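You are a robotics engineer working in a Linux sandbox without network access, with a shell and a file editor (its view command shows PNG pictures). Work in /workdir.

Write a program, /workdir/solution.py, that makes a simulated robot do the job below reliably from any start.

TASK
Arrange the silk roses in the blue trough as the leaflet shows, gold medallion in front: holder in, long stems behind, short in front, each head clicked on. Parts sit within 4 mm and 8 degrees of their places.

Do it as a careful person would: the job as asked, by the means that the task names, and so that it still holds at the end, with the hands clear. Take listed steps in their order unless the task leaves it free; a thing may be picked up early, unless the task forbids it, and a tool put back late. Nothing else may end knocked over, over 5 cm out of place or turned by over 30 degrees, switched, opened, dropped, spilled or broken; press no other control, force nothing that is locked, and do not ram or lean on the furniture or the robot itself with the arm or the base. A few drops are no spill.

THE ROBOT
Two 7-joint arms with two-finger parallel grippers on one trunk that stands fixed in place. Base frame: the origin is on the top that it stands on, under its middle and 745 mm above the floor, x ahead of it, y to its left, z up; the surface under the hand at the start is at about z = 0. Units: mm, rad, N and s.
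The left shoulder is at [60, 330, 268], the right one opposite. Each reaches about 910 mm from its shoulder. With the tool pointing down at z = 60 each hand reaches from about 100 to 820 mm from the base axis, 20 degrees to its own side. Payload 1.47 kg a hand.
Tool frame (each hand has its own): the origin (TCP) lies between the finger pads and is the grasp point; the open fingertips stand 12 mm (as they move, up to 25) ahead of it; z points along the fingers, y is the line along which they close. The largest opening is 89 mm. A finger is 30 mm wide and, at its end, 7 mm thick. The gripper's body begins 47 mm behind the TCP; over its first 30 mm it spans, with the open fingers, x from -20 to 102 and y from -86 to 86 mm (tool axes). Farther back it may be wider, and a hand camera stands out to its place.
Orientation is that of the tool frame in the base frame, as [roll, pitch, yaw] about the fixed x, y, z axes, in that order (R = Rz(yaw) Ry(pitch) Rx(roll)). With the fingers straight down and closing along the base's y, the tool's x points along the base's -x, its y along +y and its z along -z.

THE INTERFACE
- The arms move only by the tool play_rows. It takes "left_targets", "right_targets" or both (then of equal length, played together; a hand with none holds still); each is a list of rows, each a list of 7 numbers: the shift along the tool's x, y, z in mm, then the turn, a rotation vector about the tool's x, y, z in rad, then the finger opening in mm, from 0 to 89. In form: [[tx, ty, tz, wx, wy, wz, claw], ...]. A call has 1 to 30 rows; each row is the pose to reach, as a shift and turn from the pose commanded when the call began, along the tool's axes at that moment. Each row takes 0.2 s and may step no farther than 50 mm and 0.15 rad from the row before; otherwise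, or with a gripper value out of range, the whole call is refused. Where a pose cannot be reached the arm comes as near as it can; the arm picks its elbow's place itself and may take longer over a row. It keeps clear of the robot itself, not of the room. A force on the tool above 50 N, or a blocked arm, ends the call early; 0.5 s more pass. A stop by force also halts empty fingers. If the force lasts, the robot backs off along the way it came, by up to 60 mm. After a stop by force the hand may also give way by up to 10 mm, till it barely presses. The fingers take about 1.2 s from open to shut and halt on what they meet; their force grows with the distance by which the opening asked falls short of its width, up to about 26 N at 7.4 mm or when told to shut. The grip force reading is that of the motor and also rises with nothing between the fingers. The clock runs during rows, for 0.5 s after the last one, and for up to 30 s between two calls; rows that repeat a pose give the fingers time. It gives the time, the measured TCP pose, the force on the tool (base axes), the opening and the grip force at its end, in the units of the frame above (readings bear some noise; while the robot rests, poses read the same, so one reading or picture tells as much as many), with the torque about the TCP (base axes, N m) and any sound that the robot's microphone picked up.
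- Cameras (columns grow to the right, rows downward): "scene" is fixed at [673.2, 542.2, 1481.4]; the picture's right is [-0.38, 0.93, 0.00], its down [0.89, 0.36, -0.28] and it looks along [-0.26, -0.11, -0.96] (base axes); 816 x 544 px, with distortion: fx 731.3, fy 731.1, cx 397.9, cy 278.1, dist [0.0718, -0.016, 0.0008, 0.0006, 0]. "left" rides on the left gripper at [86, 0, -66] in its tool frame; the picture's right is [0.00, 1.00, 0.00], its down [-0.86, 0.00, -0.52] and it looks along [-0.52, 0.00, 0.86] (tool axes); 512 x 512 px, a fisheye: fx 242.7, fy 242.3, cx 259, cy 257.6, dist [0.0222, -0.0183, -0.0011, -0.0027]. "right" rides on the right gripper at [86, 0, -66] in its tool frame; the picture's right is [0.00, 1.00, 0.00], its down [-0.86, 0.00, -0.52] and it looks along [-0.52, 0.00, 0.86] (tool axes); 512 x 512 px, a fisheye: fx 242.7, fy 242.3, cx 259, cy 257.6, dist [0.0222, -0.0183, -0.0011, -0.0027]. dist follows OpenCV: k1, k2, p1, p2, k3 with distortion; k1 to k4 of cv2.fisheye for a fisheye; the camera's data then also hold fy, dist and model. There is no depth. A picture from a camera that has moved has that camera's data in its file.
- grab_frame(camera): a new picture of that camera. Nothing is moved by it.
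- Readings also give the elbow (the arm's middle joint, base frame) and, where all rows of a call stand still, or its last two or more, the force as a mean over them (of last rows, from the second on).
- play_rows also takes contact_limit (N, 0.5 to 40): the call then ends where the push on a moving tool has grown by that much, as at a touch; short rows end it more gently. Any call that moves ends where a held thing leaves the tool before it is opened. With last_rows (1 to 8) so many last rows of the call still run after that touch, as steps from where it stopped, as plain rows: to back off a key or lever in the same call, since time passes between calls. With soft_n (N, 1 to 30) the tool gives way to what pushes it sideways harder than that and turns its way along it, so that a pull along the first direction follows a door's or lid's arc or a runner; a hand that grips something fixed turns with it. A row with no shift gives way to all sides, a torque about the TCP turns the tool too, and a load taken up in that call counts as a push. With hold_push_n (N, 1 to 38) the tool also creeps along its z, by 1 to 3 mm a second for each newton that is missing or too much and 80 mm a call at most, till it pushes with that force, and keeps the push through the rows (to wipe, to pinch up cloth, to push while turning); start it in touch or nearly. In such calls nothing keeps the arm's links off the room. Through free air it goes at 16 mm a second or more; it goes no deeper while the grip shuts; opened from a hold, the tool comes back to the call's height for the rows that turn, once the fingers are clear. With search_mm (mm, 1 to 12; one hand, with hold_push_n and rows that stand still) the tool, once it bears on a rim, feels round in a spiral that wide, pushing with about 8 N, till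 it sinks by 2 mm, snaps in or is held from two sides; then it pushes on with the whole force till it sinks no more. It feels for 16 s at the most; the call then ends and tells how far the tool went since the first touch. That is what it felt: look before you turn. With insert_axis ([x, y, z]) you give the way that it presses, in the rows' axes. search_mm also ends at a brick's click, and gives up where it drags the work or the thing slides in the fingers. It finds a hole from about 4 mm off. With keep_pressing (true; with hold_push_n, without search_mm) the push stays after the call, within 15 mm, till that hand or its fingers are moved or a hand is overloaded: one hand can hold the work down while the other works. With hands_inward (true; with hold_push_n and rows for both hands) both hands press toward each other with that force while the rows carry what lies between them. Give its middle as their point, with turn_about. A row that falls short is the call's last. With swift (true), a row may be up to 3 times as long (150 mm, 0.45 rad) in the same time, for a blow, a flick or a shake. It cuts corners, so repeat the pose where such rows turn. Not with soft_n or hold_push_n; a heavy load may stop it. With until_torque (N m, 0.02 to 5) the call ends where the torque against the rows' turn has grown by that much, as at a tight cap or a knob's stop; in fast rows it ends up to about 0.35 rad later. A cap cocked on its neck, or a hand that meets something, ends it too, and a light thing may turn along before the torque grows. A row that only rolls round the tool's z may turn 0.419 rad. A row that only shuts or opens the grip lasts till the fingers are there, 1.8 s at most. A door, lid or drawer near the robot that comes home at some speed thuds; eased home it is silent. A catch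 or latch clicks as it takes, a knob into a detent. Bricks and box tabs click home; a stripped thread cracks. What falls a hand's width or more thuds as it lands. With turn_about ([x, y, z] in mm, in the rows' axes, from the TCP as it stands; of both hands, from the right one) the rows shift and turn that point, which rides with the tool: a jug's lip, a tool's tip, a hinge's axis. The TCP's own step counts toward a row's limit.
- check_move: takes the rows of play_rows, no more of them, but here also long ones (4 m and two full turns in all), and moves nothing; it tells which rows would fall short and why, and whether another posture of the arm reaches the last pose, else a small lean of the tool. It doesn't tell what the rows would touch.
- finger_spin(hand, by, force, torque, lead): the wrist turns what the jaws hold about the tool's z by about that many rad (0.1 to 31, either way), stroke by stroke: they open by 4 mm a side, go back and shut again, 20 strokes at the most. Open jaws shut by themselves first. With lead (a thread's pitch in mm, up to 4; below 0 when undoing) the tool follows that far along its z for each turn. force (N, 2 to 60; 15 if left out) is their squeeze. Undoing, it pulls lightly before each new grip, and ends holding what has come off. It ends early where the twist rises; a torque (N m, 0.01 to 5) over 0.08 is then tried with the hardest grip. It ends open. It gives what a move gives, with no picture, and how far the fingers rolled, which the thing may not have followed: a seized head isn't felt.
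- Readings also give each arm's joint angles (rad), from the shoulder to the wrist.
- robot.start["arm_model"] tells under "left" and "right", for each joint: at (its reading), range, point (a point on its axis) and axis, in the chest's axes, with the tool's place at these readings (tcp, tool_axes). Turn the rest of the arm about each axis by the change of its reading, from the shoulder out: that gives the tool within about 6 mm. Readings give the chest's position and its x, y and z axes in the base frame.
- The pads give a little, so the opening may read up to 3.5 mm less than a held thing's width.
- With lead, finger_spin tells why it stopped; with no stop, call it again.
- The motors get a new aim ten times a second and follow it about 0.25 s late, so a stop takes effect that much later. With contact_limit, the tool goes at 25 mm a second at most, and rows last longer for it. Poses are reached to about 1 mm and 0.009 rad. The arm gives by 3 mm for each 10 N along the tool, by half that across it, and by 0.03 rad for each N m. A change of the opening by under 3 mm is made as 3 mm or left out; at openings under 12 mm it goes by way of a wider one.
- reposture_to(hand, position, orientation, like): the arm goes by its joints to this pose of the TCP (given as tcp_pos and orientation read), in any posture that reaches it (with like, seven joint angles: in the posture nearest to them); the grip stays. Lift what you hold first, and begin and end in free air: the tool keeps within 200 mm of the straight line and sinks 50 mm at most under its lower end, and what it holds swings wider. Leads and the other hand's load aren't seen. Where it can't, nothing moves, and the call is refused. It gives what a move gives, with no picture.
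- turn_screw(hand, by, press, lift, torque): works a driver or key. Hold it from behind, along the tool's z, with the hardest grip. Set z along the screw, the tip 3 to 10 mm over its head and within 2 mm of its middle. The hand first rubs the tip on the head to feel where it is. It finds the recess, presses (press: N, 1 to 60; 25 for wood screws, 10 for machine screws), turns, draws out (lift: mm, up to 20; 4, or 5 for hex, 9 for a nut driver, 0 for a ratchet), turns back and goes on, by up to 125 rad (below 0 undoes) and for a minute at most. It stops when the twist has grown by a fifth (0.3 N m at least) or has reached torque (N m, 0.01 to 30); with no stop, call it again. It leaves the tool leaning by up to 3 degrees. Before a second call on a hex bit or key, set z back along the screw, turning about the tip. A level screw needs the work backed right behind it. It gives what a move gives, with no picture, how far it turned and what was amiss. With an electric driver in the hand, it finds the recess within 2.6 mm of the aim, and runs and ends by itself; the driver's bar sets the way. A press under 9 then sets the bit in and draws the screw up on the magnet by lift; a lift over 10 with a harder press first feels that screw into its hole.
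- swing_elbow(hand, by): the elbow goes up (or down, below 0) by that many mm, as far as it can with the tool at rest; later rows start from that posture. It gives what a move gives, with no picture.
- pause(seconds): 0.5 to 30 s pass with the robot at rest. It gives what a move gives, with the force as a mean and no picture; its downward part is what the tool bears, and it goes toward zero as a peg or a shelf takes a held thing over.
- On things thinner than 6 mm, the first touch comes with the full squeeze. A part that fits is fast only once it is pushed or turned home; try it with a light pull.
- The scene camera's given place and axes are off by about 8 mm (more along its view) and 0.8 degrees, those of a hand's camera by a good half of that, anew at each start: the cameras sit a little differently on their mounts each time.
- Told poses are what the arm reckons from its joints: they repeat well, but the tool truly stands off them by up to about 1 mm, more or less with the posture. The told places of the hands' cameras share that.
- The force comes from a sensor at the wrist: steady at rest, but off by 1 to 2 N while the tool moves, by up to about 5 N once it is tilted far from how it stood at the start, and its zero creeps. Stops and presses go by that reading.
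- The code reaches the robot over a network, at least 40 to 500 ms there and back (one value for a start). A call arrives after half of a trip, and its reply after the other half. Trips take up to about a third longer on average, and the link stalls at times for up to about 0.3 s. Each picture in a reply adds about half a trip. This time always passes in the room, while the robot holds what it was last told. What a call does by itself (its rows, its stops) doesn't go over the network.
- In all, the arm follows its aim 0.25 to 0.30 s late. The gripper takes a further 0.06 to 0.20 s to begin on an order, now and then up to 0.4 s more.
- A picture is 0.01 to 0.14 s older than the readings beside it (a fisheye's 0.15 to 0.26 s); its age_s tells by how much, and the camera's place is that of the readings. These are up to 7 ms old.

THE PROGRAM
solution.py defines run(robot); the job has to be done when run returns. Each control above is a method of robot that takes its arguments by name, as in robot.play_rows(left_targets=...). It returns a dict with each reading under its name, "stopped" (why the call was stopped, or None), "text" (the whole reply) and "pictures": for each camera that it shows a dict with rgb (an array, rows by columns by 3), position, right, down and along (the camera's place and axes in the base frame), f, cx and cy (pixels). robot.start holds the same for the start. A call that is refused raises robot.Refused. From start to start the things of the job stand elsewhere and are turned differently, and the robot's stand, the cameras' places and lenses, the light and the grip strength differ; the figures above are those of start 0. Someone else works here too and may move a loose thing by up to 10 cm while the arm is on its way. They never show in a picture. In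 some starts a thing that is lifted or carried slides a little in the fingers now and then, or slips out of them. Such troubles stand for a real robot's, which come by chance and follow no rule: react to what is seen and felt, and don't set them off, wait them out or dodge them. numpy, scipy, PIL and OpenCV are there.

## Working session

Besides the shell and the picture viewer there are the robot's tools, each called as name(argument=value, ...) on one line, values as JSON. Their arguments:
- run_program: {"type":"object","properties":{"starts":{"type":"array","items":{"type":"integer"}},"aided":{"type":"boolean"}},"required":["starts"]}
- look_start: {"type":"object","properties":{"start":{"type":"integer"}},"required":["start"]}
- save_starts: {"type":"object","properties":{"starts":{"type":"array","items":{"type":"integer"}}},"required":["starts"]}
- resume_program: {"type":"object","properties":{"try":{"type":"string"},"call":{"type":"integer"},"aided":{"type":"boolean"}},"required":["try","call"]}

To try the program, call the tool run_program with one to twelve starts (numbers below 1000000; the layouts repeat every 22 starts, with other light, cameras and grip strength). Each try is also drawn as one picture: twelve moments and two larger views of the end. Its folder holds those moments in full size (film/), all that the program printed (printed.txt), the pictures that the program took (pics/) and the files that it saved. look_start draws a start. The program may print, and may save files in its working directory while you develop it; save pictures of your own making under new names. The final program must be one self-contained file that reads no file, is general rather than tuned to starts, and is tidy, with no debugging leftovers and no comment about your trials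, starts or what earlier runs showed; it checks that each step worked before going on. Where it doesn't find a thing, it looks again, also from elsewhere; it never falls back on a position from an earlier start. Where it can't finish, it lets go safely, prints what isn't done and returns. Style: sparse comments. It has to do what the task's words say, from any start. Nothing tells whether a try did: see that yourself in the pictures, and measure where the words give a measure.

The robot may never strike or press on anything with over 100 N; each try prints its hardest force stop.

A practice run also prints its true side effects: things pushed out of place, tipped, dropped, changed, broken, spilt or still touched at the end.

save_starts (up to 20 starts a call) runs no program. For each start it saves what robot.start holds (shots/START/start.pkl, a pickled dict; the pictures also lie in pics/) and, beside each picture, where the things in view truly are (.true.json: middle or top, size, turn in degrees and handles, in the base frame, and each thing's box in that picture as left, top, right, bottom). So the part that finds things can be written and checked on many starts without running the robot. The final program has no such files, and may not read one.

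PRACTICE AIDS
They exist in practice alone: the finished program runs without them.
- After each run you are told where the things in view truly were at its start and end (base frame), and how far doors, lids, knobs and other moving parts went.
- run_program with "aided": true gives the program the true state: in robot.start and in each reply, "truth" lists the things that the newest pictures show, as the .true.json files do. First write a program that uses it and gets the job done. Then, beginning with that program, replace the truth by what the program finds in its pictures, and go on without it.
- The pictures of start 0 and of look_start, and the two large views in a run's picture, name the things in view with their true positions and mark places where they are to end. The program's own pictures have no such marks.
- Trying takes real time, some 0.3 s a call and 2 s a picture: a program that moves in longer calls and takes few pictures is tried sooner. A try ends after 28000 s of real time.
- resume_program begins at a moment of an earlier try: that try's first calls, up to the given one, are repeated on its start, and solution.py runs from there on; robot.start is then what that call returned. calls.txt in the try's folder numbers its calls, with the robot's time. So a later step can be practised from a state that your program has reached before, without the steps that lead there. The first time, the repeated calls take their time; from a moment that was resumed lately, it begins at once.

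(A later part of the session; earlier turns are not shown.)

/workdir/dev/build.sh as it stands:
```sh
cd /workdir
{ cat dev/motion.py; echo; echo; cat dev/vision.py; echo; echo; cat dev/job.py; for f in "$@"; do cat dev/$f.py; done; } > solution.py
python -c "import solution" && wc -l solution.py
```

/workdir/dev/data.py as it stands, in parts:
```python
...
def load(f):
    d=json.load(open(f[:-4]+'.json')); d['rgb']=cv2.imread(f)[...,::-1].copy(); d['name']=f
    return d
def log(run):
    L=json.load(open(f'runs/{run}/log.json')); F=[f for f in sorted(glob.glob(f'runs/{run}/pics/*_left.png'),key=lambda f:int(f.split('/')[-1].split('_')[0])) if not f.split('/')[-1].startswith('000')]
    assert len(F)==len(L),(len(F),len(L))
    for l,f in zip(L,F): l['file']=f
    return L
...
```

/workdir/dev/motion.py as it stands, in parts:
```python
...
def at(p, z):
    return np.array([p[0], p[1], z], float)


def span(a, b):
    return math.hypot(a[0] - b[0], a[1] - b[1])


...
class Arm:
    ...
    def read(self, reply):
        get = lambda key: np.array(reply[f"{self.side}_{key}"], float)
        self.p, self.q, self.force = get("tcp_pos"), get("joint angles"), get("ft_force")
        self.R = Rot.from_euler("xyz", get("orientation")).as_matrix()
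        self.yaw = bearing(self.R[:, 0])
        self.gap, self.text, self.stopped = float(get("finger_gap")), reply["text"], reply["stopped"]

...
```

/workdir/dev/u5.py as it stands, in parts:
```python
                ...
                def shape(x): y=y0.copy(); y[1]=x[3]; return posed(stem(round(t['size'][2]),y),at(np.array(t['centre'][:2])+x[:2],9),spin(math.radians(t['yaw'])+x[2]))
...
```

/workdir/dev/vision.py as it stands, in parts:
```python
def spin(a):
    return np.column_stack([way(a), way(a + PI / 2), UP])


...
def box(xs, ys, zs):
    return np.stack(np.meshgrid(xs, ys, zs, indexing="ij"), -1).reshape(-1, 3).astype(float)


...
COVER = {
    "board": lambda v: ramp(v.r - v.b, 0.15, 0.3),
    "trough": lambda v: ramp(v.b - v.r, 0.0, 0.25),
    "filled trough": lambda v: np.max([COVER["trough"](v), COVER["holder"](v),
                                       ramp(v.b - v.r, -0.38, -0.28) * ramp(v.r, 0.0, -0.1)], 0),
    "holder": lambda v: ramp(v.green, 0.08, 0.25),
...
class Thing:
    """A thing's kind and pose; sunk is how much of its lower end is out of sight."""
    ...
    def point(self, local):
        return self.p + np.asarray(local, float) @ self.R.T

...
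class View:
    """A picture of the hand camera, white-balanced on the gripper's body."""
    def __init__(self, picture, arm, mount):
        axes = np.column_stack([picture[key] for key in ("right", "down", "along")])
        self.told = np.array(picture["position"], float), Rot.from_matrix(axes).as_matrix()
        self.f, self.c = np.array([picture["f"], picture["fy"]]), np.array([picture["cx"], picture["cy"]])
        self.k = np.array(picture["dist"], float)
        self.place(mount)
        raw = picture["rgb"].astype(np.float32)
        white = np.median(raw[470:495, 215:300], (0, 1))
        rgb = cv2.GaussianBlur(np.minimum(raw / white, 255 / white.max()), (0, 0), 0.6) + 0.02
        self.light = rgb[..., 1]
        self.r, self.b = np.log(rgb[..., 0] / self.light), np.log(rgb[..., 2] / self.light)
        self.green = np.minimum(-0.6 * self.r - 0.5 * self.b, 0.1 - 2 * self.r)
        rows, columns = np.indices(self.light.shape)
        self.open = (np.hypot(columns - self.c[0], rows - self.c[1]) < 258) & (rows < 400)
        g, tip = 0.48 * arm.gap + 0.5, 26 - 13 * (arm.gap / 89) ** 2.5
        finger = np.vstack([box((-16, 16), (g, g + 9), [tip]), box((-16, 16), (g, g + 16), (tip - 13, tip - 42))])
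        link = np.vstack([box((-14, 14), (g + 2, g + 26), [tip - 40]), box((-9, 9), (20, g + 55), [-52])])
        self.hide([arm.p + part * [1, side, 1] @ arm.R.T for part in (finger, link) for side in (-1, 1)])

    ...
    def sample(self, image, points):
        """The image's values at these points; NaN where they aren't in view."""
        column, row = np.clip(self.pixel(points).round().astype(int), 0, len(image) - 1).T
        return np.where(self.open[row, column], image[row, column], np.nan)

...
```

```bash
cd /workdir; grep -n "" runs/050_start458/dbg.txt | sed -n 1,110p | cut -c1-200
```

```text
1:   9.4 look 0 spot_board<g [375.4 428.1 359.8] 3.14 88.9
2:  11.7 look 1 spot_board<g [383.3 264.5 359.5] 2.5 88.9
3:  19.0 look 2 spot_board<g [312.6 117.2 359.6] -3.14 88.9
4:  19.0 spot_board [396.  298.1   0. ] 90.2 [([396.0, 300.0, 16.0], 90.0)]
5:  22.3 look 3 survey<prepare [417.3 -41.6 274.9] -3.14 88.9
6:  38.6 look 4 survey<prepare [476.8  93.9 274.9] -3.14 88.9
7:  41.1 look 5 survey<prepare [416.  229.5 274.7] -3.14 88.9
8:  43.1 look 6 survey<prepare [475.8 366.3 274.6] -3.14 88.9
9:  45.3 look 7 survey<prepare [415.3 502.6 275.2] -3.14 88.9
10:  55.9 look 8 survey<prepare [474.3 638.3 274.7] -3.14 88.9
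11:  67.3 look 9 prepare<g [541.9 244.  216.5] 1.02 88.9
12:  71.2 look 10 prepare<g [499.8 234.9 217.3] 3.04 88.9
13:  73.1 look 11 prepare<g [514.6 369.8 164.5] 3.04 88.9
14:  77.0 look 12 prepare<g [473.  360.  165.1] -1.27 88.9
15:  78.9 look 13 prepare<g [427.7 292.6 217. ] -1.26 88.9
16:  85.0 look 14 prepare<g [434.8 317.2 165.3] 1.03 88.9
17:  85.0 calibrate 6 [-0.35 -0.69 13.55  2.25  7.81 -7.94] 0.20201372427025124 err [ 0.35 -0.3   0.  ] yaw 0.1 tilt 0.0/0
18:  85.0   fit refit_trough trough [351.06 299.42   0.  ] d [ 1.07 -0.49  0.  ] dyaw -0.1 share 0.99 err [ 0.06 -0.58 -0.  ] yaw 0.1 tilt 0.0/0
19:  89.7 look 15 track<approach [351.1 239.3 214.6] 1.57 88.9
20:  89.7   fit refit_trough trough [351.19 299.6    0.  ] d [0.13 0.18 0.  ] dyaw -0.1 share 0.97 err [ 0.19 -0.4   0.  ] yaw 0.0 tilt 0.0/0
21:  89.7   fit refit_trough trough [351.19 299.6    0.  ] d [0.13 0.18 0.  ] dyaw -0.1 share 0.97 err [ 0.19 -0.4   0.  ] yaw 0.0 tilt 0.0/0
22:  93.4 look 16 find_front<prepare [414.7 299.5 215.3] 0.0 88.9
23:  93.4 prepare [-0.35 -0.69 13.55  2.25  7.81 -7.94] trough [351.19 299.6    0.  ] 90.0
24:  98.3 look 17 track<approach [351.  239.  214.4] 1.57 88.9
25:  98.3   fit refit_trough trough [351.46 299.69   0.  ] d [0.27 0.09 0.  ] dyaw 0.0 share 0.98 err [ 0.46 -0.31  0.  ] yaw 0.1 tilt 0.0/0
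26:  98.3   fit refit_trough trough [351.46 299.69   0.  ] d [0.27 0.09 0.  ] dyaw 0.0 share 0.98 err [ 0.46 -0.31  0.  ] yaw 0.1 tilt 0.0/0
27: 105.0 look 18 pick_holder<put_holder [496.6 300.3 149.4] 1.57 88.9
28: 112.1 take holder [ 0.68 -0.   27.5 ] gap 10.1
29: 115.8 lift [ 0.  -0.3 -1.1]
30: 115.8 look 19 track<put_holder [496.7 299.  227.5] 1.57 10.1
31: 115.8   fit refit_trough trough [349.11 298.66   0.  ] d [-2.36 -1.03  0.  ] dyaw 0.1 share 0.99 err [-1.89 -1.34  0.  ] yaw 0.2 tilt 0.0/0
32: 120.9 look 20 put_holder<g [351.3 298.9 227.3] 1.57 10.1
33: 120.9   fit put_holder holder [351.55 299.08 199.4 ] d [ 0.2  -0.56 -0.41] dyaw -0.1 share 0.98 err [-0.44 -0.86 -0.6 ] yaw 0.2 tilt 0.4/0
34: 124.3 look 21 put_holder<g [351.3 300.8 178.9] 1.57 10.1
35: 124.3   fit put_holder holder [351.37 300.54 149.91] d [-0.09 -0.1  -1.09] dyaw -0.1 share 0.97 err [ 0.33 -0.45 -1.09] yaw 0.1 tilt 0.2/0
36: 127.6 aim [351.37 299.51 134.71]
37: 132.7   X [352.1 299.1 107.4] [ 0.2 -0.9  1.5] ["stopped in row 10 (left hand): the force on the tool changed by as much as was asked; the commanded pose now lies on the row's line, as far along a
38: 136.5 put_holder 
39: 139.6 look 22 track<approach [351.8 259.9 214.9] 1.57 88.6
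40: 139.6   fit refit_trough trough [351.15 300.09   0.  ] d [-0.31  0.39  0.  ] dyaw -0.0 share 1.00 err [ 0.15  0.09 -0.  ] yaw 0.1 tilt 0.0/0
41: 146.2 look 23 survey<take_stock [397.  -42.4 274.6] -3.14 88.6
42: 148.3 look 24 survey<take_stock [457.2  71.7 275. ] -3.14 88.6
43: 150.8 look 25 survey<take_stock [396.6 185.1 274.5] -3.14 88.6
44: 152.8 look 26 survey<take_stock [456.4 299.1 275.7] -3.14 88.6
45: 155.4 look 27 survey<take_stock [395.9 411.2 275.5] -3.14 88.6
46: 157.8 look 28 survey<take_stock [455.3 525.2 275.1] -3.14 88.6
47: 159.8 look 29 survey<take_stock [394.  638.1 274.6] -3.14 88.6
48: 159.8   fit best_fit short [456.41 119.96   9.  ] d [0.05 0.08 0.  ] dyaw -0.6 share 0.92 err [-0.59 -0.04 -0.5 ] yaw 0.2 tilt 0.0/0
49: 159.8   fit best_fit long [326.61  44.69   9.  ] d [0.07 0.08 0.  ] dyaw 0.4 share 0.93 err [-0.39 -0.31  0.  ] yaw 0.5 tilt 0.0/0
50: 159.8   fit best_fit short [456.32  44.96   9.  ] d [0.03 0.06 0.  ] dyaw -0.1 share 0.90 err [-0.68 -0.04 -0.5 ] yaw 0.1 tilt 0.0/0
51: 159.8   fit best_fit long [326.98 -30.13   9.  ] d [ 0.03 -0.02  0.  ] dyaw 0.0 share 0.92 err [-0.02 -0.13  0.  ] yaw 0.8 tilt 0.0/0
52: 159.8 take_stock [('long', [326.0, 120.0, 73.0], 0.0), ('short', [439.0, -48.0, 56.0], 0.0), ('short', [456.0, 120.0, 55.0], 0.0), ('long', [327.0, 45.0, 73.0], 0.0), ('short', [456.0, 45.0, 55.0]
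53: 167.6 look 30 pick_stem<plant [326.7 119.  230.1] -2.33 24.5
54: 167.6 study long [326.22 119.4    9.  ] yaw 179.9 share 0.94 err [-0.78 -0.6   0.  ] yaw -0.1 tilt 0.0/0
55: 172.8 look 31 pick_stem<plant [325.3 119.5 178.8] -2.79 24.5
56: 172.8 study long [325.83 119.31  10.36] yaw 179.8 share 0.96 err [-1.17 -0.69  1.36] yaw -0.2 tilt 0.0/0
57: 178.9 take long [ -0.2    0.   119.54] gap 7.9
58: 182.7 lift [ 0.  -0.3 -0.5]
59: 187.4 look 32 track<approach [323.6 300.1 320. ] 1.93 7.9
60: 187.4   fit refit_trough trough [348.5  324.23   0.  ] d [-2.97 24.53  0.  ] dyaw 0.2 share 1.00 err [-2.5  24.23 -0.  ] yaw 0.3 tilt 0.0/0
61: 187.4   fit refit_trough trough [346.89 337.42   0.  ] d [-1.61 13.19  0.  ] dyaw 3.9 share 0.98 err [-4.11 37.42 -0.  ] yaw 4.3 tilt 0.0/0
62: 189.4 look 33 track<approach [318.6 335.2 319.6] 2.0 7.9
63: 189.4   fit refit_trough trough [349.59 337.17   0.  ] d [ 2.7  -0.25  0.  ] dyaw -3.5 share 0.96 err [-1.41 37.17  0.  ] yaw 0.8 tilt 0.0/0
64: 189.4   fit refit_trough trough [349.62 336.89   0.  ] d [ 0.03 -0.27  0.  ] dyaw -0.1 share 0.96 err [-1.38 36.89  0.  ] yaw 0.6 tilt 0.0/0
65: 191.2 look 34 track<approach [322.  336.8 319.7] 1.94 7.9
66: 191.2   fit refit_trough trough [347.31 339.75   0.  ] d [-2.31  2.86  0.  ] dyaw 1.1 share 0.99 err [-3.69 39.75 -0.  ] yaw 1.8 tilt 0.0/0
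67: 191.2   fit refit_trough trough [344.88 340.61   0.  ] d [-2.43  0.86  0.  ] dyaw 2.2 share 0.98 err [-6.12 40.61 -0.  ] yaw 3.9 tilt 0.0/0
68: 193.0 look 35 track<approach [316.9 338.  319.3] 1.99 7.9
69: 193.0   fit refit_trough trough [348.65 338.85   0.  ] d [ 3.77 -1.76  0.  ] dyaw -2.6 share 0.97 err [-2.35 38.85 -0.  ] yaw 1.4 tilt 0.0/0
70: 193.0   fit refit_trough trough [348.99 338.69   0.  ] d [ 0.34 -0.16  0.  ] dyaw 0.4 share 0.97 err [-2.01 38.69 -0.  ] yaw 1.8 tilt 0.0/0
71: 193.0 TROUBLE the trough doesn't stay put
72: 207.0   X [450.9 343.1 130.3] [ 0.1 -0.2  0.2] ["stopped in row 11 (left hand): the force on the tool changed by as much as was asked; the commanded pose now lies on the row's line, as far along a
73: 212.8 lay_down long [496.   298.52  18.  ] -45
74: 216.7 look 36 survey<take_stock [373.9 638.2 274.9] -3.14 88.9
75: 219.5 look 37 survey<take_stock [434.8 503.2 275.2] -3.14 88.9
76: 222.4 look 38 survey<take_stock [375.5 367.3 275.1] -3.13 88.9
77: 226.3 look 39 survey<take_stock [436.7 230.3 274.9] -3.13 88.9
78: 228.4 look 40 survey<take_stock [376.2  93.7 274.8] -3.13 88.9
79: 244.3 look 41 survey<take_stock [437.  -41.7 274.9] -3.14 88.9
80: 244.3   fit best_fit short [456.24 119.66   9.  ] d [-0.14  0.16  0.  ] dyaw -1.4 share 0.82 err [-0.76 -0.34 -0.5 ] yaw 2.1 tilt 0.0/0
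81: 244.3   fit best_fit short [356.37 234.44  31.  ] d [-0.67  1.36  0.  ] dyaw 8.3 share 0.81 err [-100.63  114.44   21.5 ] yaw -13.7 tilt 0.0/0
82: 244.3 take_stock [('short', [440.0, -48.0, 56.0], 0.0), ('short', [456.0, 45.0, 56.0], 0.0), ('long', [327.0, 45.0, 73.0], 0.0), ('long', [327.0, -30.0, 73.0], 0.0), ('short', [456.0, 120.0, 55.0]
83: 267.0 look 42 study_fallen<g [335.  246.  194.8] 0.5 15.5
84: 274.7 look 43 study_fallen<g [335.4 246.5 195.4] 2.6 15.5
85: 282.4 look 44 study_fallen<g [335.  246.2 194.8] -1.58 15.5
86: 282.4   fit best_fit long [320.52 201.28  17.09] d [-4.91  0.18 -1.07] dyaw -7.8 share 0.72 err [-124.68   97.5    21.86] yaw -179.1 tilt 18.3/0
87: 282.4 study_fallen long [332.32 217.5   77.86] 54 lean 18 share 0.72 err [-124.68   97.5    21.86] yaw -179.1 tilt 18.3/0
88: 304.3 TROUBLE the grip missed (long)
89: 321.2 look 45 survey<take_stock [416.9 -41.6 274.9] -3.14 88.9
90: 336.3 look 46 survey<take_stock [476.9  72.1 274.6] -3.14 88.9
91: 339.4 look 47 survey<take_stock [416.9 184.5 275.2] -3.14 88.9
92: 341.4 look 48 survey<take_stock [476.7 298.7 274.6] -3.14 88.9
93: 343.8 look 49 survey<take_stock [415.7 411.  275.5] -3.14 88.9
94: 346.1 look 50 survey<take_stock [475.4 524.8 275. ] -3.14 88.9
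95: 348.2 look 51 survey<take_stock [414.3 638.1 275. ] -3.14 88.9
96: 348.2   fit best_fit long [326.97 -30.42   9.  ] d [0.1 0.  0. ] dyaw 0.0 share 0.92 err [-0.03 -0.42 -0.  ] yaw 0.8 tilt 0.0/0
97: 348.2   fit best_fit long [357.49 236.81  31.  ] d [-1.68  1.28  0.  ] dyaw -1.2 share 0.83 err [-99.51 116.81  39.  ] yaw -24.6 tilt 0.0/0
98: 348.2 take_stock [('short', [456.0, 120.0, 56.0], 0.0), ('long', [327.0, 45.0, 73.0], 0.0), ('short', [456.0, 45.0, 56.0], 0.0), ('long', [327.0, -30.0, 73.0], 0.0), ('short', [440.0, -48.0, 56.0]
99: 355.9 look 52 study_fallen<g [358.  236.1 234.8] 0.5 15.8
100: 359.8 look 53 study_fallen<g [357.7 236.4 234.9] 2.6 15.8
101: 366.2 look 54 study_fallen<g [357.5 236.3 195.1] -1.58 15.8
102: 366.2   fit best_fit long [365.75 202.04  23.28] d [2.45 3.87 0.47] dyaw 3.5 share 0.72 err [-98.58  95.8   29.35] yaw -0.3 tilt 14.1/0
103: 366.2 study_fallen long [358.42 215.8   85.35] 118 lean 14 share 0.72 err [-98.58  95.8   29.35] yaw -0.3 tilt 14.1/0
104: 379.1   X [364.7 203.9 110.3] [-0.7 -0.4  1. ] ["stopped in row 12 (left hand): the force on the tool changed by as much as was asked; the commanded pose now lies on the row's line, as far along 
105: 379.1 TROUBLE the hand touched something
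106: 386.8 look 55 survey<take_stock [397.5 -42.3 274.6] -3.14 88.9
107: 389.0 look 56 survey<take_stock [457.5  94.3 275.2] -3.14 88.9
108: 391.8 look 57 survey<take_stock [396.3 229.8 275.9] -3.14 88.9
109: 393.9 look 58 survey<take_stock [456.3 366.6 275. ] -3.13 88.9
110: 396.2 look 59 survey<take_stock [395.2 501.8 275.2] -3.13 88.9
```

```bash
cd /workdir && cat dev/data.py; ls shots | wc -l; ls runs | wc -l; du -sh runs shots; df -h . | tail -1; nproc; ls runs/*/log.json | wc -l
```

```text
import json,glob,numpy as np,cv2
def load(f):
    d=json.load(open(f[:-4]+'.json')); d['rgb']=cv2.imread(f)[...,::-1].copy(); d['name']=f
    return d
def log(run):
    L=json.load(open(f'runs/{run}/log.json')); F=[f for f in sorted(glob.glob(f'runs/{run}/pics/*_left.png'),key=lambda f:int(f.split('/')[-1].split('_')[0])) if not f.split('/')[-1].startswith('000')]
    assert len(F)==len(L),(len(F),len(L))
    for l,f in zip(L,F): l['file']=f
    return L
def near(T, name, p, d=1e9):
    c = [t for t in T if name in t['name'] and np.linalg.norm(np.array(t['centre'][:len(p)]) - p) < d]
    return min(c, key=lambda t: np.linalg.norm(np.array(t['centre'][:len(p)]) - p)) if c else None
import os
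RUNS=sorted(r for r in os.listdir('runs') if r[:3] in ('018','019','020'))
31
189
7.2G	runs
127M	shots
/dev/vda        252G  8.7G   73G  11% /
2
142
```

```bash
cd /workdir && cat > dev/vl.py <<'EOF'
import sys,json,glob,math,numpy as np,cv2,importlib.util
sys.path.insert(0,'/workdir/dev'); sys.path.insert(0,'/workdir')
from data import load, log
def module(path=None):
    src=open(path).read() if path else '\n\n'.join(open(f'/workdir/dev/{n}.py').read() for n in ('motion','vision','job'))
    import types; m=types.ModuleType('S'); exec(src,m.__dict__); return m
class A:
    def __init__(s,l):
        s.p=np.array(l['p']); s.gap=l['gap']
        c,n=math.cos(l['yaw']),math.sin(l['yaw'])
        s.R=np.array(l['R']) if 'R' in l else np.array([[c,n,0],[n,-c,0],[0,0,-1.]]); s.yaw=l['yaw']
def view(S,l,mount=None):
    return S.View(load(l['file']),A(l),np.array(l.get('mount',np.zeros(6)) if mount is None else mount,float))
def show(ims,out,cols=3,scale=1):
    ims=[np.dstack([np.clip(i,0,1)*255]*3).astype('uint8') if i.ndim==2 else i for i in ims]
    ims=[cv2.resize(i,None,fx=scale,fy=scale,interpolation=cv2.INTER_AREA) for i in ims]
    while len(ims)%cols: ims.append(np.zeros_like(ims[0]))
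    cv2.imwrite(out,np.vstack([np.hstack(ims[i:i+cols]) for i in range(0,len(ims),cols)])[...,::-1])
EOF
cat > /tmp/a1.py <<'EOF'
from vl import *
S=module(); L=log('050_start458'); ims=[]
for k,cs in ((32,('filled trough','stem on holder')),(28,('white','filled trough')),(43,('stem','stem on holder'))):
    v=view(S,L[k]); ims+=[load(L[k]['file'])['rgb']]+[S.COVER[c](v)*v.open for c in cs]
show(ims,'/tmp/o.png',3,0.8)
EOF
PYTHONPATH=dev python /tmp/a1.py
```

```text
Traceback (most recent call last):
  File "/tmp/a1.py", line 1, in <module>
    from vl import *
  File "/workdir/dev/vl.py", line 1, in <module>
    import sys,json,glob,math,numpy as np,cv2,importlib.util
ModuleNotFoundError: No module named 'cv2'
```

View /tmp/o.png

```text
The path /tmp/o.png does not exist. Please provide a valid path.
```

```bash
cd /workdir && cp /tmp/a1.py dev/a1.py && python dev/a1.py
```

```text
(no output)
```

View /tmp/o.png

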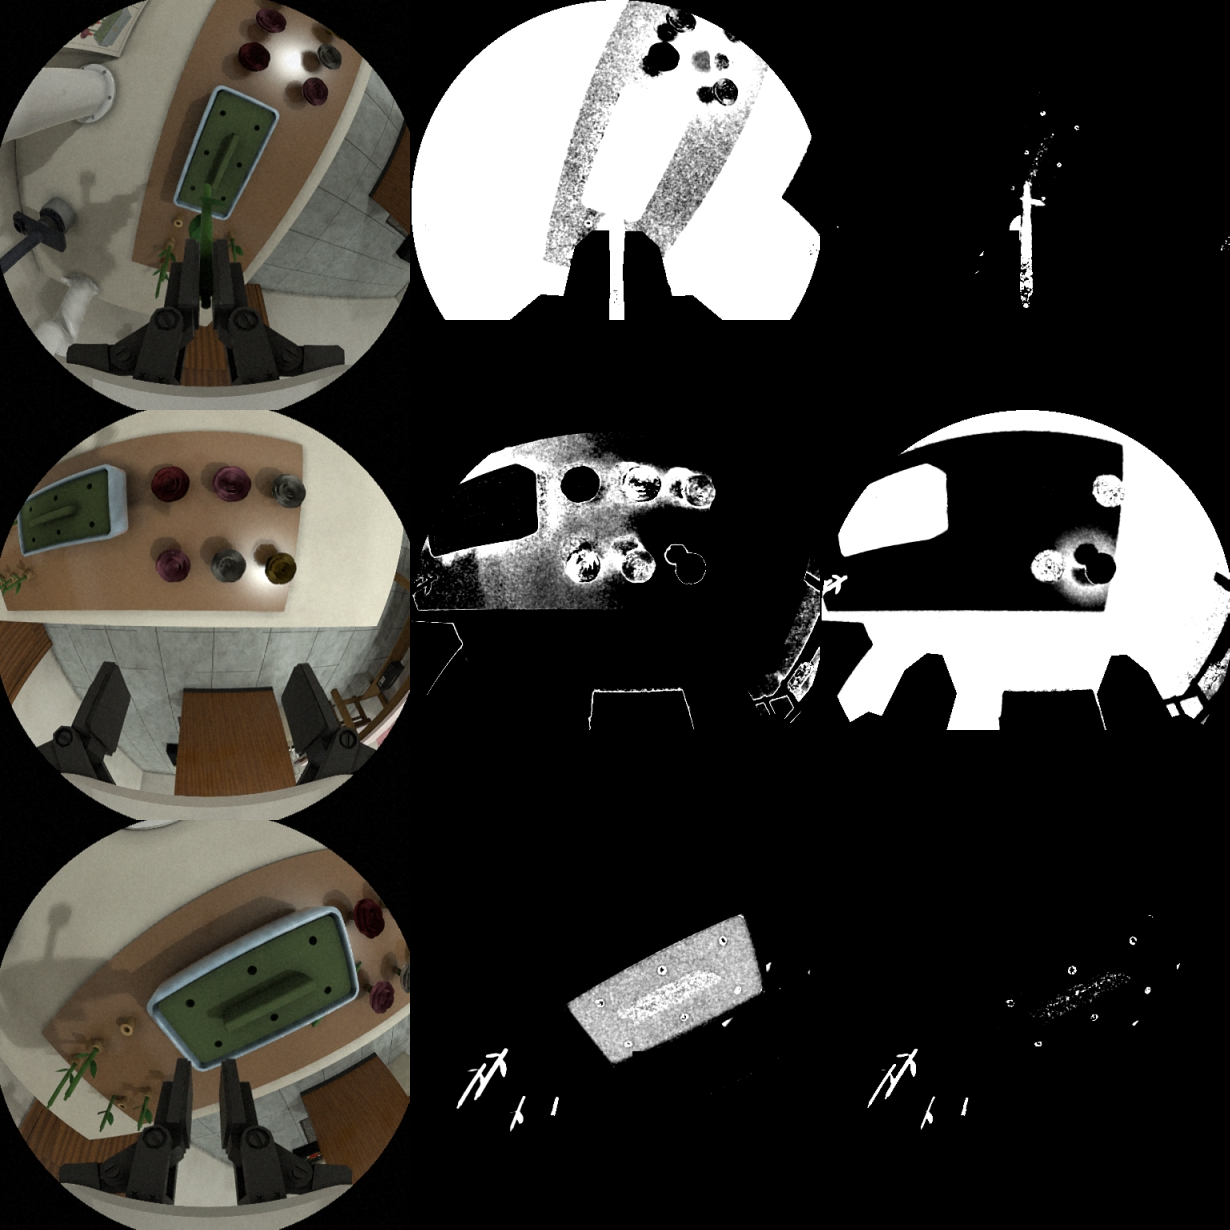

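```bash
cd /workdir && cat > dev/a2.py <<'EOF'
from vl import *
import os,pickle
S=module(); seen={}
for f in sorted(glob.glob('runs/*/log.json')):
    run=f.split('/')[1]; st=int(run.split('start')[1])
    try: L=log(run)
    except Exception as e: continue
    if len(L)>20 and L[0].get('truth'): seen[st]=run
print(len(seen),seen)
out={}
def th(t,z=None): return S.Thing('x',S.at(t['centre'],t['centre'][2] if z is None else z),S.spin(math.radians(t['yaw'])))
for st,run in seen.items():
    L=log(run); rows=[]
    board=[t for l in L for t in l['truth'] if 'board' in t['name']][0]
    for l in L[::max(1,len(L)//25)]:
        if l['p'][2]>340: continue
        v=view(S,l); raw=load(l['file'])['rgb']; d={'tag':l['tag'],'ref':np.median(raw[470:495,215:300],(0,1))}
        def samp(P): 
            x=np.array([v.sample(c,P) for c in (v.r,v.b,v.light)]); x=x[:,np.isfinite(x[0])]
            return np.median(x,1) if x.shape[1]>10 else np.full(3,np.nan)
        d['board']=samp(th(board,9).point(S.box(np.arange(-360,361,15),np.arange(-150,151,15),[0])))
        for t in l['truth']:
            for key,name,P in (('white','white silk',S.box(np.arange(-10,11,4),np.arange(-10,11,4),[12])),('pink','pink silk',S.box(np.arange(-10,11,4),np.arange(-10,11,4),[12])),('red','red silk',S.box(np.arange(-10,11,4),np.arange(-10,11,4),[12])),('yellow','yellow silk',S.box(np.arange(-10,11,4),np.arange(-10,11,4),[12])),
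                               ('trough','trough',S.box(np.arange(-80,81,8),(-49,49),[37])),('holder','holder',S.box(np.arange(-85,86,8),(-38,-16,16,38),[10]))):
                if name in t['name'] and S.span(t['centre'],v.p)<170: d[key]=samp(th(t).point(P))
        rows.append(d)
    out[st]=rows
pickle.dump(out,open('/tmp/cols.pkl','wb'))
EOF
time python dev/a2.py | cut -c1-300
cat > dev/a3.py <<'EOF'
import pickle,numpy as np,warnings; warnings.simplefilter('ignore')
o=pickle.load(open('/tmp/cols.pkl','rb')); T=[]
for st,rows in o.items():
    g=lambda k:np.array([d[k] for d in rows if k in d] or [[np.nan]*3])
    b=g('board'); rb=b[:,0]-b[:,1]; ref=g('ref')
    T.append((np.nanmedian(rb),'%4d ref %3d %5.2f %5.2f | board r %.2f b %.2f L %.2f r-b %.2f..%.2f r %.2f..%.2f'%(st,np.median(ref[:,1]),*np.median(np.log(ref[:,[0,2]]/ref[:,1:2]),0),*np.nanmedian(b,0),np.nanmin(rb),np.nanmax(rb),np.nanmin(b[:,0]),np.nanmax(b[:,0]))+''.join(' | %s %5.2f %5.2f %.2f'%(k[0],*np.nanmedian(g(k),0)) for k in ('white','trough','holder'))))
T.sort()
for i,t in enumerate(T):
    if i<14 or i%6==0 or i>len(T)-4: print(t[1])
EOF
python dev/a3.py
```

```text
68 {10: '044_start10', 11: '043_start11', 2: '042_start2', 5: '042_start5', 6: '047_start6', 7: '047_start7', 8: '043_start8', 12: '045_start12', 13: '042_start13', 14: '048_start14', 15: '020_start15', 16: '048_start16', 17: '043_start17', 18: '044_start18', 9: '043_start9', 24: '023_start24', 28: 
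  31 ref 138 -0.02 -0.03 | board r 0.16 b -0.20 L 0.54 r-b 0.09..0.45 r -0.17..0.22 | w  0.00 -0.06 0.23 | t -0.16  0.11 0.81 | h -0.18 -0.36 0.43
  11 ref 132  0.04 -0.06 | board r 0.18 b -0.20 L 0.59 r-b 0.28..0.48 r 0.04..0.23 | w  0.40  0.08 0.16 | t -0.14  0.11 0.95 | h -0.18 -0.38 0.44
 458 ref 110  0.03 -0.11 | board r 0.17 b -0.18 L 0.70 r-b -0.24..0.43 r -0.12..0.20 | w -0.14  0.07 0.43 | t -0.17  0.15 1.19 | h -0.20 -0.34 0.59
  24 ref 149  0.03 -0.09 | board r 0.09 b -0.24 L 0.45 r-b 0.08..0.46 r -0.16..0.20 | w -0.00 -0.05 0.24 | t -0.17  0.12 0.82 | h -0.18 -0.40 0.42
 323 ref 122  0.03 -0.09 | board r 0.18 b -0.19 L 0.68 r-b 0.24..0.46 r -0.07..0.23 | w  0.01 -0.06 0.33 | t -0.16  0.14 1.04 | h -0.20 -0.34 0.49
  33 ref 110  0.00 -0.07 | board r 0.18 b -0.20 L 0.67 r-b 0.17..0.47 r -0.16..0.23 | w  0.01 -0.07 0.29 | t -0.16  0.12 1.06 | h -0.20 -0.39 0.49
  17 ref 117 -0.05  0.04 | board r 0.19 b -0.19 L 0.62 r-b 0.14..0.45 r -0.17..0.23 | w -0.01 -0.04 0.26 | t -0.17  0.12 1.01 | h -0.21 -0.34 0.44
  12 ref 110 -0.01 -0.04 | board r 0.18 b -0.22 L 0.54 r-b 0.22..0.48 r 0.00..0.22 | w  0.01 -0.08 0.21 | t -0.16  0.11 0.81 | h -0.20 -0.39 0.40
  37 ref 114  0.00 -0.03 | board r 0.18 b -0.20 L 0.58 r-b 0.26..0.50 r 0.13..0.22 | w  0.01 -0.06 0.25 | t -0.16  0.13 1.09 | h -0.21 -0.35 0.48
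 213 ref 107  0.03 -0.06 | board r 0.17 b -0.20 L 0.70 r-b 0.26..0.47 r 0.12..0.23 | w  0.01 -0.08 0.32 | t -0.16  0.13 1.03 | h -0.21 -0.37 0.50
  10 ref 112  0.03 -0.08 | board r 0.18 b -0.20 L 0.59 r-b 0.08..0.51 r -0.16..0.22 | w  0.01 -0.08 0.22 | t -0.16  0.13 1.02 | h -0.21 -0.39 0.45
  38 ref 111  0.02 -0.05 | board r 0.18 b -0.20 L 0.58 r-b 0.26..0.47 r 0.02..0.22 | w  0.02 -0.07 0.23 | t -0.16  0.11 0.74 | h -0.20 -0.38 0.40
 120 ref 128  0.01 -0.03 | board r 0.17 b -0.21 L 0.58 r-b 0.18..0.45 r -0.15..0.22 | w  0.01 -0.05 0.32 | t -0.16  0.13 1.07 | h -0.21 -0.37 0.50
   3 ref 136  0.04 -0.07 | board r 0.18 b -0.21 L 0.58 r-b 0.24..0.47 r -0.08..0.21 | w  0.02 -0.08 0.24 | t -0.16  0.13 0.91 | h -0.18 -0.37 0.43
   8 ref 118 -0.01 -0.04 | board r 0.19 b -0.20 L 0.60 r-b 0.24..0.47 r -0.09..0.23 | w  0.01 -0.06 0.28 | t -0.16  0.11 0.82 | h -0.19 -0.36 0.45
 319 ref 161  0.02 -0.02 | board r 0.19 b -0.20 L 0.54 r-b 0.18..0.45 r -0.14..0.23 | w  0.02 -0.05 0.30 | t -0.14  0.11 0.96 | h -0.18 -0.37 0.40
 330 ref 126 -0.07 -0.01 | board r 0.20 b -0.21 L 0.54 r-b 0.18..0.44 r -0.15..0.21 | w -0.00 -0.05 0.27 | t -0.15  0.12 0.88 | h -0.21 -0.38 0.41
   0 ref 114  0.02 -0.07 | board r 0.19 b -0.22 L 0.55 r-b 0.20..0.47 r -0.00..0.23 | w  0.02 -0.07 0.26 | t -0.16  0.12 0.94 | h -0.20 -0.38 0.47
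 119 ref 142  0.03 -0.04 | board r 0.20 b -0.22 L 0.52 r-b 0.10..0.45 r -0.15..0.22 | w  0.03 -0.08 0.27 | t -0.15  0.10 0.70 | h -0.18 -0.38 0.40
 127 ref 144 -0.01 -0.02 | board r 0.20 b -0.22 L 0.52 r-b 0.25..0.46 r 0.00..0.23 | w  0.01 -0.06 0.28 | t -0.15  0.11 0.80 | h -0.18 -0.38 0.41
 207 ref 125  0.04 -0.11 | board r 0.19 b -0.23 L 0.50 r-b 0.22..0.48 r -0.14..0.23 | w  0.02 -0.07 0.23 | t -0.16  0.12 0.73 | h -0.19 -0.40 0.38
 168 ref 109  0.04 -0.03 | board r 0.21 b -0.23 L 0.54 r-b 0.27..0.47 r 0.00..0.23 | w  0.02 -0.05 0.18 | t -0.16  0.12 0.83 | h -0.19 -0.39 0.40
 216 ref 120  0.01 -0.05 | board r 0.21 b -0.23 L 0.51 r-b 0.27..0.49 r 0.09..0.23 | w  0.02 -0.08 0.28 | t -0.15  0.11 0.76 | h -0.19 -0.40 0.36
   4 ref 112  0.04 -0.07 | board r 0.21 b -0.23 L 0.53 r-b 0.26..0.50 r 0.10..0.22 | w  0.04 -0.09 0.24 | t -0.15  0.11 0.77 | h -0.19 -0.40 0.39
 205 ref  95  0.08 -0.08 | board r 0.21 b -0.26 L 0.48 r-b 0.21..0.51 r 0.05..0.24 | w  0.05 -0.09 0.21 | t -0.15  0.11 0.72 | h -0.18 -0.46 0.34
real	1m4.792s
user	0m53.294s
sys	0m4.736s
```

```bash
cd /workdir && cat > dev/a4.py <<'EOF'
from vl import *
S=module(); 
for run,ks in (('050_start458',list(range(22,36))+[42,43,44]),):
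  L=log(run)
  board=[t for l in L for t in l['truth'] if 'board' in t['name']][0]
  B=S.Thing('x',S.at(board['centre'],9),S.spin(math.radians(board['yaw'])))
  P=S.box(np.arange(-360,361,8),np.arange(-150,151,8),[0]); P=B.point(P[(abs(P[:,0])>140)|(P[:,1]<-40)])
  for k in ks:
    l=L[k]; v=view(S,l); raw=load(l['file'])['rgb'].astype(float); ref=np.median(raw[470:495,215:300],(0,1))
    x=np.array([v.sample(c,P) for c in (v.r,v.b,v.light,raw[...,0],raw[...,1],raw[...,2])]); x=x[:,np.isfinite(x[0])]
    m=np.median(x,1)
    print(k,l['tag'][:10],'yaw %.1f'%l['yaw'],'ref',ref,np.log(ref[[0,2]]/ref[1]).round(2),'board',m[:3].round(2),m[3:],np.log(m[[3,5]]/m[4]).round(2),'r pct',np.percentile(x[0],[10,25,75,90]).round(2))
EOF
python dev/a4.py
```

```text
22 track<appr yaw 1.6 ref [96. 93. 82.] [ 0.03 -0.13] board [ 0.2  -0.2   0.77] [89. 70. 50.] [ 0.24 -0.34] r pct [-0.04  0.16  0.23  0.27]
23 survey<tak yaw -3.1 ref [128. 127. 114.] [ 0.01 -0.11] board [ 0.18 -0.15  0.65] [101.  81.  60.] [ 0.22 -0.3 ] r pct [-0.17  0.09  0.21  0.25]
24 survey<tak yaw -3.1 ref [120. 117. 106.] [ 0.03 -0.1 ] board [ 0.18 -0.18  0.69] [99. 79. 58.] [ 0.23 -0.31] r pct [-0.01  0.12  0.21  0.23]
25 survey<tak yaw -3.1 ref [124. 120. 108.] [ 0.03 -0.11] board [ 0.19 -0.18  0.71] [105.  83.  61.] [ 0.24 -0.31] r pct [0.03 0.16 0.21 0.24]
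26 survey<tak yaw -3.1 ref [109. 104.  92.] [ 0.05 -0.12] board [ 0.17 -0.17  0.75] [97. 76. 55.] [ 0.24 -0.32] r pct [0.03 0.14 0.2  0.25]
27 survey<tak yaw -3.1 ref [118. 114. 101.] [ 0.03 -0.12] board [ 0.19 -0.19  0.69] [97. 77. 55.] [ 0.23 -0.34] r pct [-0.    0.15  0.23  0.26]
28 survey<tak yaw -3.1 ref [121. 105.  87.] [ 0.14 -0.19] board [ 0.1  -0.13  0.85] [112.  87.  62.] [ 0.25 -0.34] r pct [-0.09  0.05  0.13  0.15]
29 survey<tak yaw -3.1 ref [92. 66. 48.] [ 0.33 -0.32] board [-0.07 -0.03  1.14] [97. 74. 51.] [ 0.27 -0.37] r pct [-0.24 -0.1  -0.05 -0.02]
30 pick_stem< yaw -2.3 ref [97. 93. 83.] [ 0.04 -0.11] board [ 0.18 -0.19  0.8 ] [92. 73. 52.] [ 0.23 -0.34] r pct [-0.21  0.14  0.2   0.22]
31 pick_stem< yaw -2.8 ref [88. 62. 43.] [ 0.35 -0.37] board [-0.15  0.06  1.25] [95. 76. 55.] [ 0.22 -0.32] r pct [-0.52 -0.26 -0.11 -0.07]
32 track<appr yaw 1.9 ref [75. 55. 40.] [ 0.31 -0.32] board [-0.08  0.01  1.35] [93. 73. 53.] [ 0.24 -0.32] r pct [-0.27 -0.13 -0.06 -0.02]
33 track<appr yaw 2.0 ref [85. 64. 48.] [ 0.28 -0.29] board [-0.06 -0.01  1.34] [107.  84.  61.] [ 0.24 -0.32] r pct [-0.25 -0.11 -0.04 -0.  ]
34 track<appr yaw 1.9 ref [79. 57. 42.] [ 0.33 -0.31] board [-0.1  0.   1.4] [100.  79.  57.] [ 0.24 -0.33] r pct [-0.28 -0.14 -0.07 -0.02]
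35 track<appr yaw 2.0 ref [82. 61. 44.] [ 0.3  -0.33] board [-0.07  0.02  1.36] [104.  82.  59.] [ 0.24 -0.33] r pct [-0.26 -0.12 -0.04 -0.  ]
42 study_fall yaw 0.5 ref [90. 85. 75.] [ 0.06 -0.13] board [ 0.17 -0.19  0.87] [92. 72. 52.] [ 0.25 -0.33] r pct [-0.06  0.14  0.2   0.23]
43 study_fall yaw 2.6 ref [113. 112. 100.] [ 0.01 -0.11] board [ 0.22 -0.19  0.67] [94. 73. 53.] [ 0.25 -0.32] r pct [-0.11  0.19  0.25  0.29]
44 study_fall yaw -1.6 ref [103. 100.  89.] [ 0.03 -0.12] board [ 0.19 -0.18  0.86] [106.  84.  61.] [ 0.23 -0.32] r pct [0.04 0.16 0.21 0.28]
```

```bash
cd /workdir && cat > dev/a5.py <<'EOF'
from vl import *
import re
seen={}
for f in sorted(glob.glob('runs/*/dbg.txt')):
    run=f.split('/')[1]; st=int(run.split('start')[1])
    m=re.search(r'prepare \[(.*?)\]',open(f).read())
    if m: seen[st]=run,np.array([float(x) for x in m[1].split()])
R=[];strips=[]
for st,(run,m) in seen.items():
    fs=glob.glob(f'runs/{run}/pics/*_left.png')[:40]
    X=np.array([cv2.imread(f)[400:,245:270].astype(float).mean(1) for f in fs]); X=np.log(X+3); X-=X[:,-8:-3].mean(1,keepdims=True)
    sd=X.std(0).mean(1); 
    e=400+np.max(np.flatnonzero(sd>0.2),initial=0)
    R.append((e,st,m,load(fs[0])['cy'],load(fs[0])['f'],fs[5]))
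R.sort(key=lambda r:r[0])
for r in R[:4]+R[-8:]: print(r[:5])
M=np.array([r[2] for r in R]); print(len(R),M.mean(0).round(1),M.std(0).round(1),abs(M).max(0))
Aa=np.c_[M,[r[3]-256 for r in R],[r[4]-242 for r in R],np.ones(len(R))]; c=np.linalg.lstsq(Aa,[r[0] for r in R],rcond=None)[0]; print(c.round(2),np.std(Aa@c-[r[0] for r in R]),np.std([r[0] for r in R]))
show([cv2.imread(r[5])[380:,:,::-1] for r in R[:2]+R[30:32]+R[-4:]],'/tmp/o.png',2)
EOF
python dev/a5.py
```

```text
(np.int64(405), 42, array([190.8, -48.8, 275. ]), 257.6, 242.7)
(np.int64(407), 204, array([399. , 640.1, 274. ]), 257.6, 242.7)
(np.int64(407), 434, array([369.2, -18.1, 274.7]), 257.6, 242.7)
(np.int64(410), 146, array([399.7, 640.3, 274.4]), 257.6, 242.7)
(np.int64(452), 120, array([400.3, 639.2, 274.9]), 257.6, 242.7)
(np.int64(458), 110, array([399.5, 640.6, 275.3]), 257.6, 242.7)
(np.int64(459), 148, array([399.4, 641. , 274.1]), 257.6, 242.7)
(np.int64(464), 5, array([353.9, -18.4, 274.6]), 257.6, 242.7)
(np.int64(466), 207, array([400.3, 639.2, 274.9]), 257.6, 242.7)
(np.int64(466), 438, array([198.9, -56.7, 274.7]), 257.6, 242.7)
(np.int64(469), 18, array([417.3, -50.4, 274.8]), 257.6, 242.7)
(np.int64(483), 458, array([417.3, -41.6, 274.9]), 257.6, 242.7)
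67 [373.4 273.4 274.8] [4.880e+01 3.413e+02 3.000e-01] [417.3 641.2 275.5]
[ 6.0000e-02 -1.0000e-02  6.3200e+00 -5.2221e+02 -2.2846e+02 -3.2638e+02] 16.010579226637656 16.3040283689619
```

View /tmp/o.png

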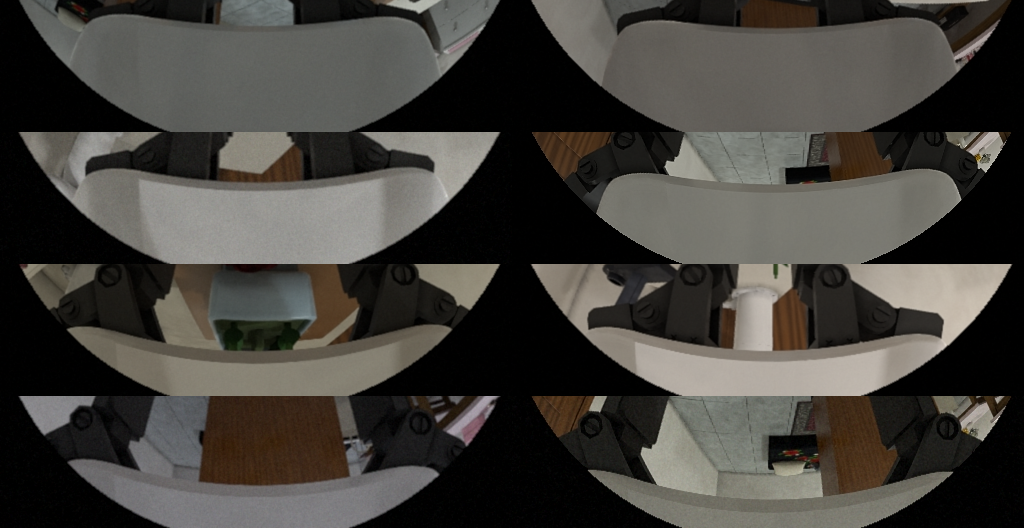

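```bash
cd /workdir && cat > dev/a6.py <<'EOF'
from vl import *
seen={}
for d in sorted(glob.glob('runs/*_start*')): seen[int(d.split('start')[1])]=d
R=[]
for st,d in seen.items():
    fs=glob.glob(d+'/pics/*_left.png')[:12]
    if not fs or st==458: continue
    X=[]
    for f in fs:
        a=cv2.imread(f)[...,::-1].astype(float); X.append(np.log(np.median(a[504:,225:290],(0,1))/np.median(a[470:495,215:300],(0,1))))
    X=np.array(X); X[:,[0,2]]-=X[:,1:2]; R.append(np.r_[st,np.median(X,0),abs(X).max(0)])
R=np.array(R); np.set_printoptions(precision=3,suppress=True)
print(len(R),R[:,1:].mean(0),R[:,1:].std(0),R[:,1:].min(0),R[:,1:].max(0),sep='\n')
a=cv2.imread(fs[0]); print(a[496:,200:320:12,1])
EOF
python dev/a6.py
```

```text
84
[-0.    -0.006 -0.     0.01   0.034  0.01 ]
[0.001 0.01  0.001 0.002 0.012 0.002]
[-0.003 -0.042 -0.002  0.005  0.013  0.006]
[0.002 0.028 0.003 0.019 0.076 0.015]
[[143 146 156 168 169 167 170 172 175 177]
 [144 145 153 169 170 168 169 172 174 176]
 [144 144 152 169 169 167 169 171 174 178]
 [144 143 149 170 169 167 170 172 175 177]
 [144 141 148 169 169 167 170 171 176 179]
 [144 144 149 168 168 168 170 172 175 181]
 [144 145 148 169 168 168 169 173 174 181]
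 [142 144 148 170 167 167 168 173 176 178]
 [142 142 148 170 168 167 172 172 177 179]
 [143 142 146 168 167 167 172 173 176 182]
 [144 142 144 167 168 169 172 174 176 181]
 [145 144 143 167 170 170 171 173 176 181]
 [144 144 144 168 170 169 172 174 177 181]
 [144 145 143 168 170 168 172 175 178 180]
 [143 144 143 167 168 169 169 173 179 179]
 [144 142 142 166 168 170 172 173 178 177]]
```

```bash
cd /workdir && sed -i 's/raw\[470:495, 215:300\]/raw[-8:, 225:290]/' dev/vision.py && grep -n "225:290" dev/vision.py && sh dev/build.sh dbg
```

```text
109:        white = np.median(raw[-8:, 225:290], (0, 1))
1396 solution.py
```

save_starts(starts=[1000,1001,1002,1003,1004,1005,1006,1007,1008,1009,1010,1011,1012,1013,1014,1015,1016,1017,1018,1019])

```text
shots/1000: start.pkl, pics/000_scene.true.json, pics/000_right.true.json, pics/000_left.true.json
shots/1001: start.pkl, pics/000_scene.true.json, pics/000_right.true.json, pics/000_left.true.json
shots/1002: start.pkl, pics/000_scene.true.json, pics/000_right.true.json, pics/000_left.true.json
shots/1003: start.pkl, pics/000_scene.true.json, pics/000_right.true.json, pics/000_left.true.json
shots/1004: start.pkl, pics/000_scene.true.json, pics/000_right.true.json, pics/000_left.true.json
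shots/1005: start.pkl, pics/000_scene.true.json, pics/000_right.true.json, pics/000_left.true.json
shots/1006: start.pkl, pics/000_scene.true.json, pics/000_right.true.json, pics/000_left.true.json
shots/1007: start.pkl, pics/000_scene.true.json, pics/000_right.true.json, pics/000_left.true.json
shots/1008: start.pkl, pics/000_scene.true.json, pics/000_right.true.json, pics/000_left.true.json
shots/1009: start.pkl, pics/000_scene.true.json, pics/000_right.true.json, pics/000_left.true.json
shots/1010: start.pkl, pics/000_scene.true.json, pics/000_right.true.json, pics/000_left.true.json
shots/1011: start.pkl, pics/000_scene.true.json, pics/000_right.true.json, pics/000_left.true.json
shots/1012: start.pkl, pics/000_scene.true.json, pics/000_right.true.json, pics/000_left.true.json
shots/1013: start.pkl, pics/000_scene.true.json, pics/000_right.true.json, pics/000_left.true.json
shots/1014: start.pkl, pics/000_scene.true.json, pics/000_right.true.json, pics/000_left.true.json
shots/1015: start.pkl, pics/000_scene.true.json, pics/000_right.true.json, pics/000_left.true.json
shots/1016: start.pkl, pics/000_scene.true.json, pics/000_right.true.json, pics/000_left.true.json
shots/1017: start.pkl, pics/000_scene.true.json, pics/000_right.true.json, pics/000_left.true.json
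shots/1018: start.pkl, pics/000_scene.true.json, pics/000_right.true.json, pics/000_left.true.json
shots/1019: start.pkl, pics/000_scene.true.json, pics/000_right.true.json, pics/000_left.true.json
```

save_starts(starts=[1020,1021,1022,1023,1024,1025,1026,1027,1028,1029,1030,1031,1032,1033,1034,1035,1036,1037,1038,1039])

```text
shots/1020: start.pkl, pics/000_scene.true.json, pics/000_right.true.json, pics/000_left.true.json
shots/1021: start.pkl, pics/000_scene.true.json, pics/000_right.true.json, pics/000_left.true.json
shots/1022: start.pkl, pics/000_scene.true.json, pics/000_right.true.json, pics/000_left.true.json
shots/1023: start.pkl, pics/000_scene.true.json, pics/000_right.true.json, pics/000_left.true.json
shots/1024: start.pkl, pics/000_scene.true.json, pics/000_right.true.json, pics/000_left.true.json
shots/1025: start.pkl, pics/000_scene.true.json, pics/000_right.true.json, pics/000_left.true.json
shots/1026: start.pkl, pics/000_scene.true.json, pics/000_right.true.json, pics/000_left.true.json
shots/1027: start.pkl, pics/000_scene.true.json, pics/000_right.true.json, pics/000_left.true.json
shots/1028: start.pkl, pics/000_scene.true.json, pics/000_right.true.json, pics/000_left.true.json
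shots/1029: start.pkl, pics/000_scene.true.json, pics/000_right.true.json, pics/000_left.true.json
shots/1030: start.pkl, pics/000_scene.true.json, pics/000_right.true.json, pics/000_left.true.json
shots/1031: start.pkl, pics/000_scene.true.json, pics/000_right.true.json, pics/000_left.true.json
shots/1032: start.pkl, pics/000_scene.true.json, pics/000_right.true.json, pics/000_left.true.json
shots/1033: start.pkl, pics/000_scene.true.json, pics/000_right.true.json, pics/000_left.true.json
shots/1034: start.pkl, pics/000_scene.true.json, pics/000_right.true.json, pics/000_left.true.json
shots/1035: start.pkl, pics/000_scene.true.json, pics/000_right.true.json, pics/000_left.true.json
shots/1036: start.pkl, pics/000_scene.true.json, pics/000_right.true.json, pics/000_left.true.json
shots/1037: start.pkl, pics/000_scene.true.json, pics/000_right.true.json, pics/000_left.true.json
shots/1038: start.pkl, pics/000_scene.true.json, pics/000_right.true.json, pics/000_left.true.json
shots/1039: start.pkl, pics/000_scene.true.json, pics/000_right.true.json, pics/000_left.true.json
```

save_starts(starts=[1040,1041,1042,1043,1044,1045,1046,1047,1048,1049,1050,1051,1052,1053,1054,1055,1056,1057,1058,1059])

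```text
shots/1040: start.pkl, pics/000_scene.true.json, pics/000_right.true.json, pics/000_left.true.json
shots/1041: start.pkl, pics/000_scene.true.json, pics/000_right.true.json, pics/000_left.true.json
shots/1042: start.pkl, pics/000_scene.true.json, pics/000_right.true.json, pics/000_left.true.json
shots/1043: start.pkl, pics/000_scene.true.json, pics/000_right.true.json, pics/000_left.true.json
shots/1044: start.pkl, pics/000_scene.true.json, pics/000_right.true.json, pics/000_left.true.json
shots/1045: start.pkl, pics/000_scene.true.json, pics/000_right.true.json, pics/000_left.true.json
shots/1046: start.pkl, pics/000_scene.true.json, pics/000_right.true.json, pics/000_left.true.json
shots/1047: start.pkl, pics/000_scene.true.json, pics/000_right.true.json, pics/000_left.true.json
shots/1048: start.pkl, pics/000_scene.true.json, pics/000_right.true.json, pics/000_left.true.json
shots/1049: start.pkl, pics/000_scene.true.json, pics/000_right.true.json, pics/000_left.true.json
shots/1050: start.pkl, pics/000_scene.true.json, pics/000_right.true.json, pics/000_left.true.json
shots/1051: start.pkl, pics/000_scene.true.json, pics/000_right.true.json, pics/000_left.true.json
shots/1052: start.pkl, pics/000_scene.true.json, pics/000_right.true.json, pics/000_left.true.json
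shots/1053: start.pkl, pics/000_scene.true.json, pics/000_right.true.json, pics/000_left.true.json
shots/1054: start.pkl, pics/000_scene.true.json, pics/000_right.true.json, pics/000_left.true.json
shots/1055: start.pkl, pics/000_scene.true.json, pics/000_right.true.json, pics/000_left.true.json
shots/1056: start.pkl, pics/000_scene.true.json, pics/000_right.true.json, pics/000_left.true.json
shots/1057: start.pkl, pics/000_scene.true.json, pics/000_right.true.json, pics/000_left.true.json
shots/1058: start.pkl, pics/000_scene.true.json, pics/000_right.true.json, pics/000_left.true.json
shots/1059: start.pkl, pics/000_scene.true.json, pics/000_right.true.json, pics/000_left.true.json
```

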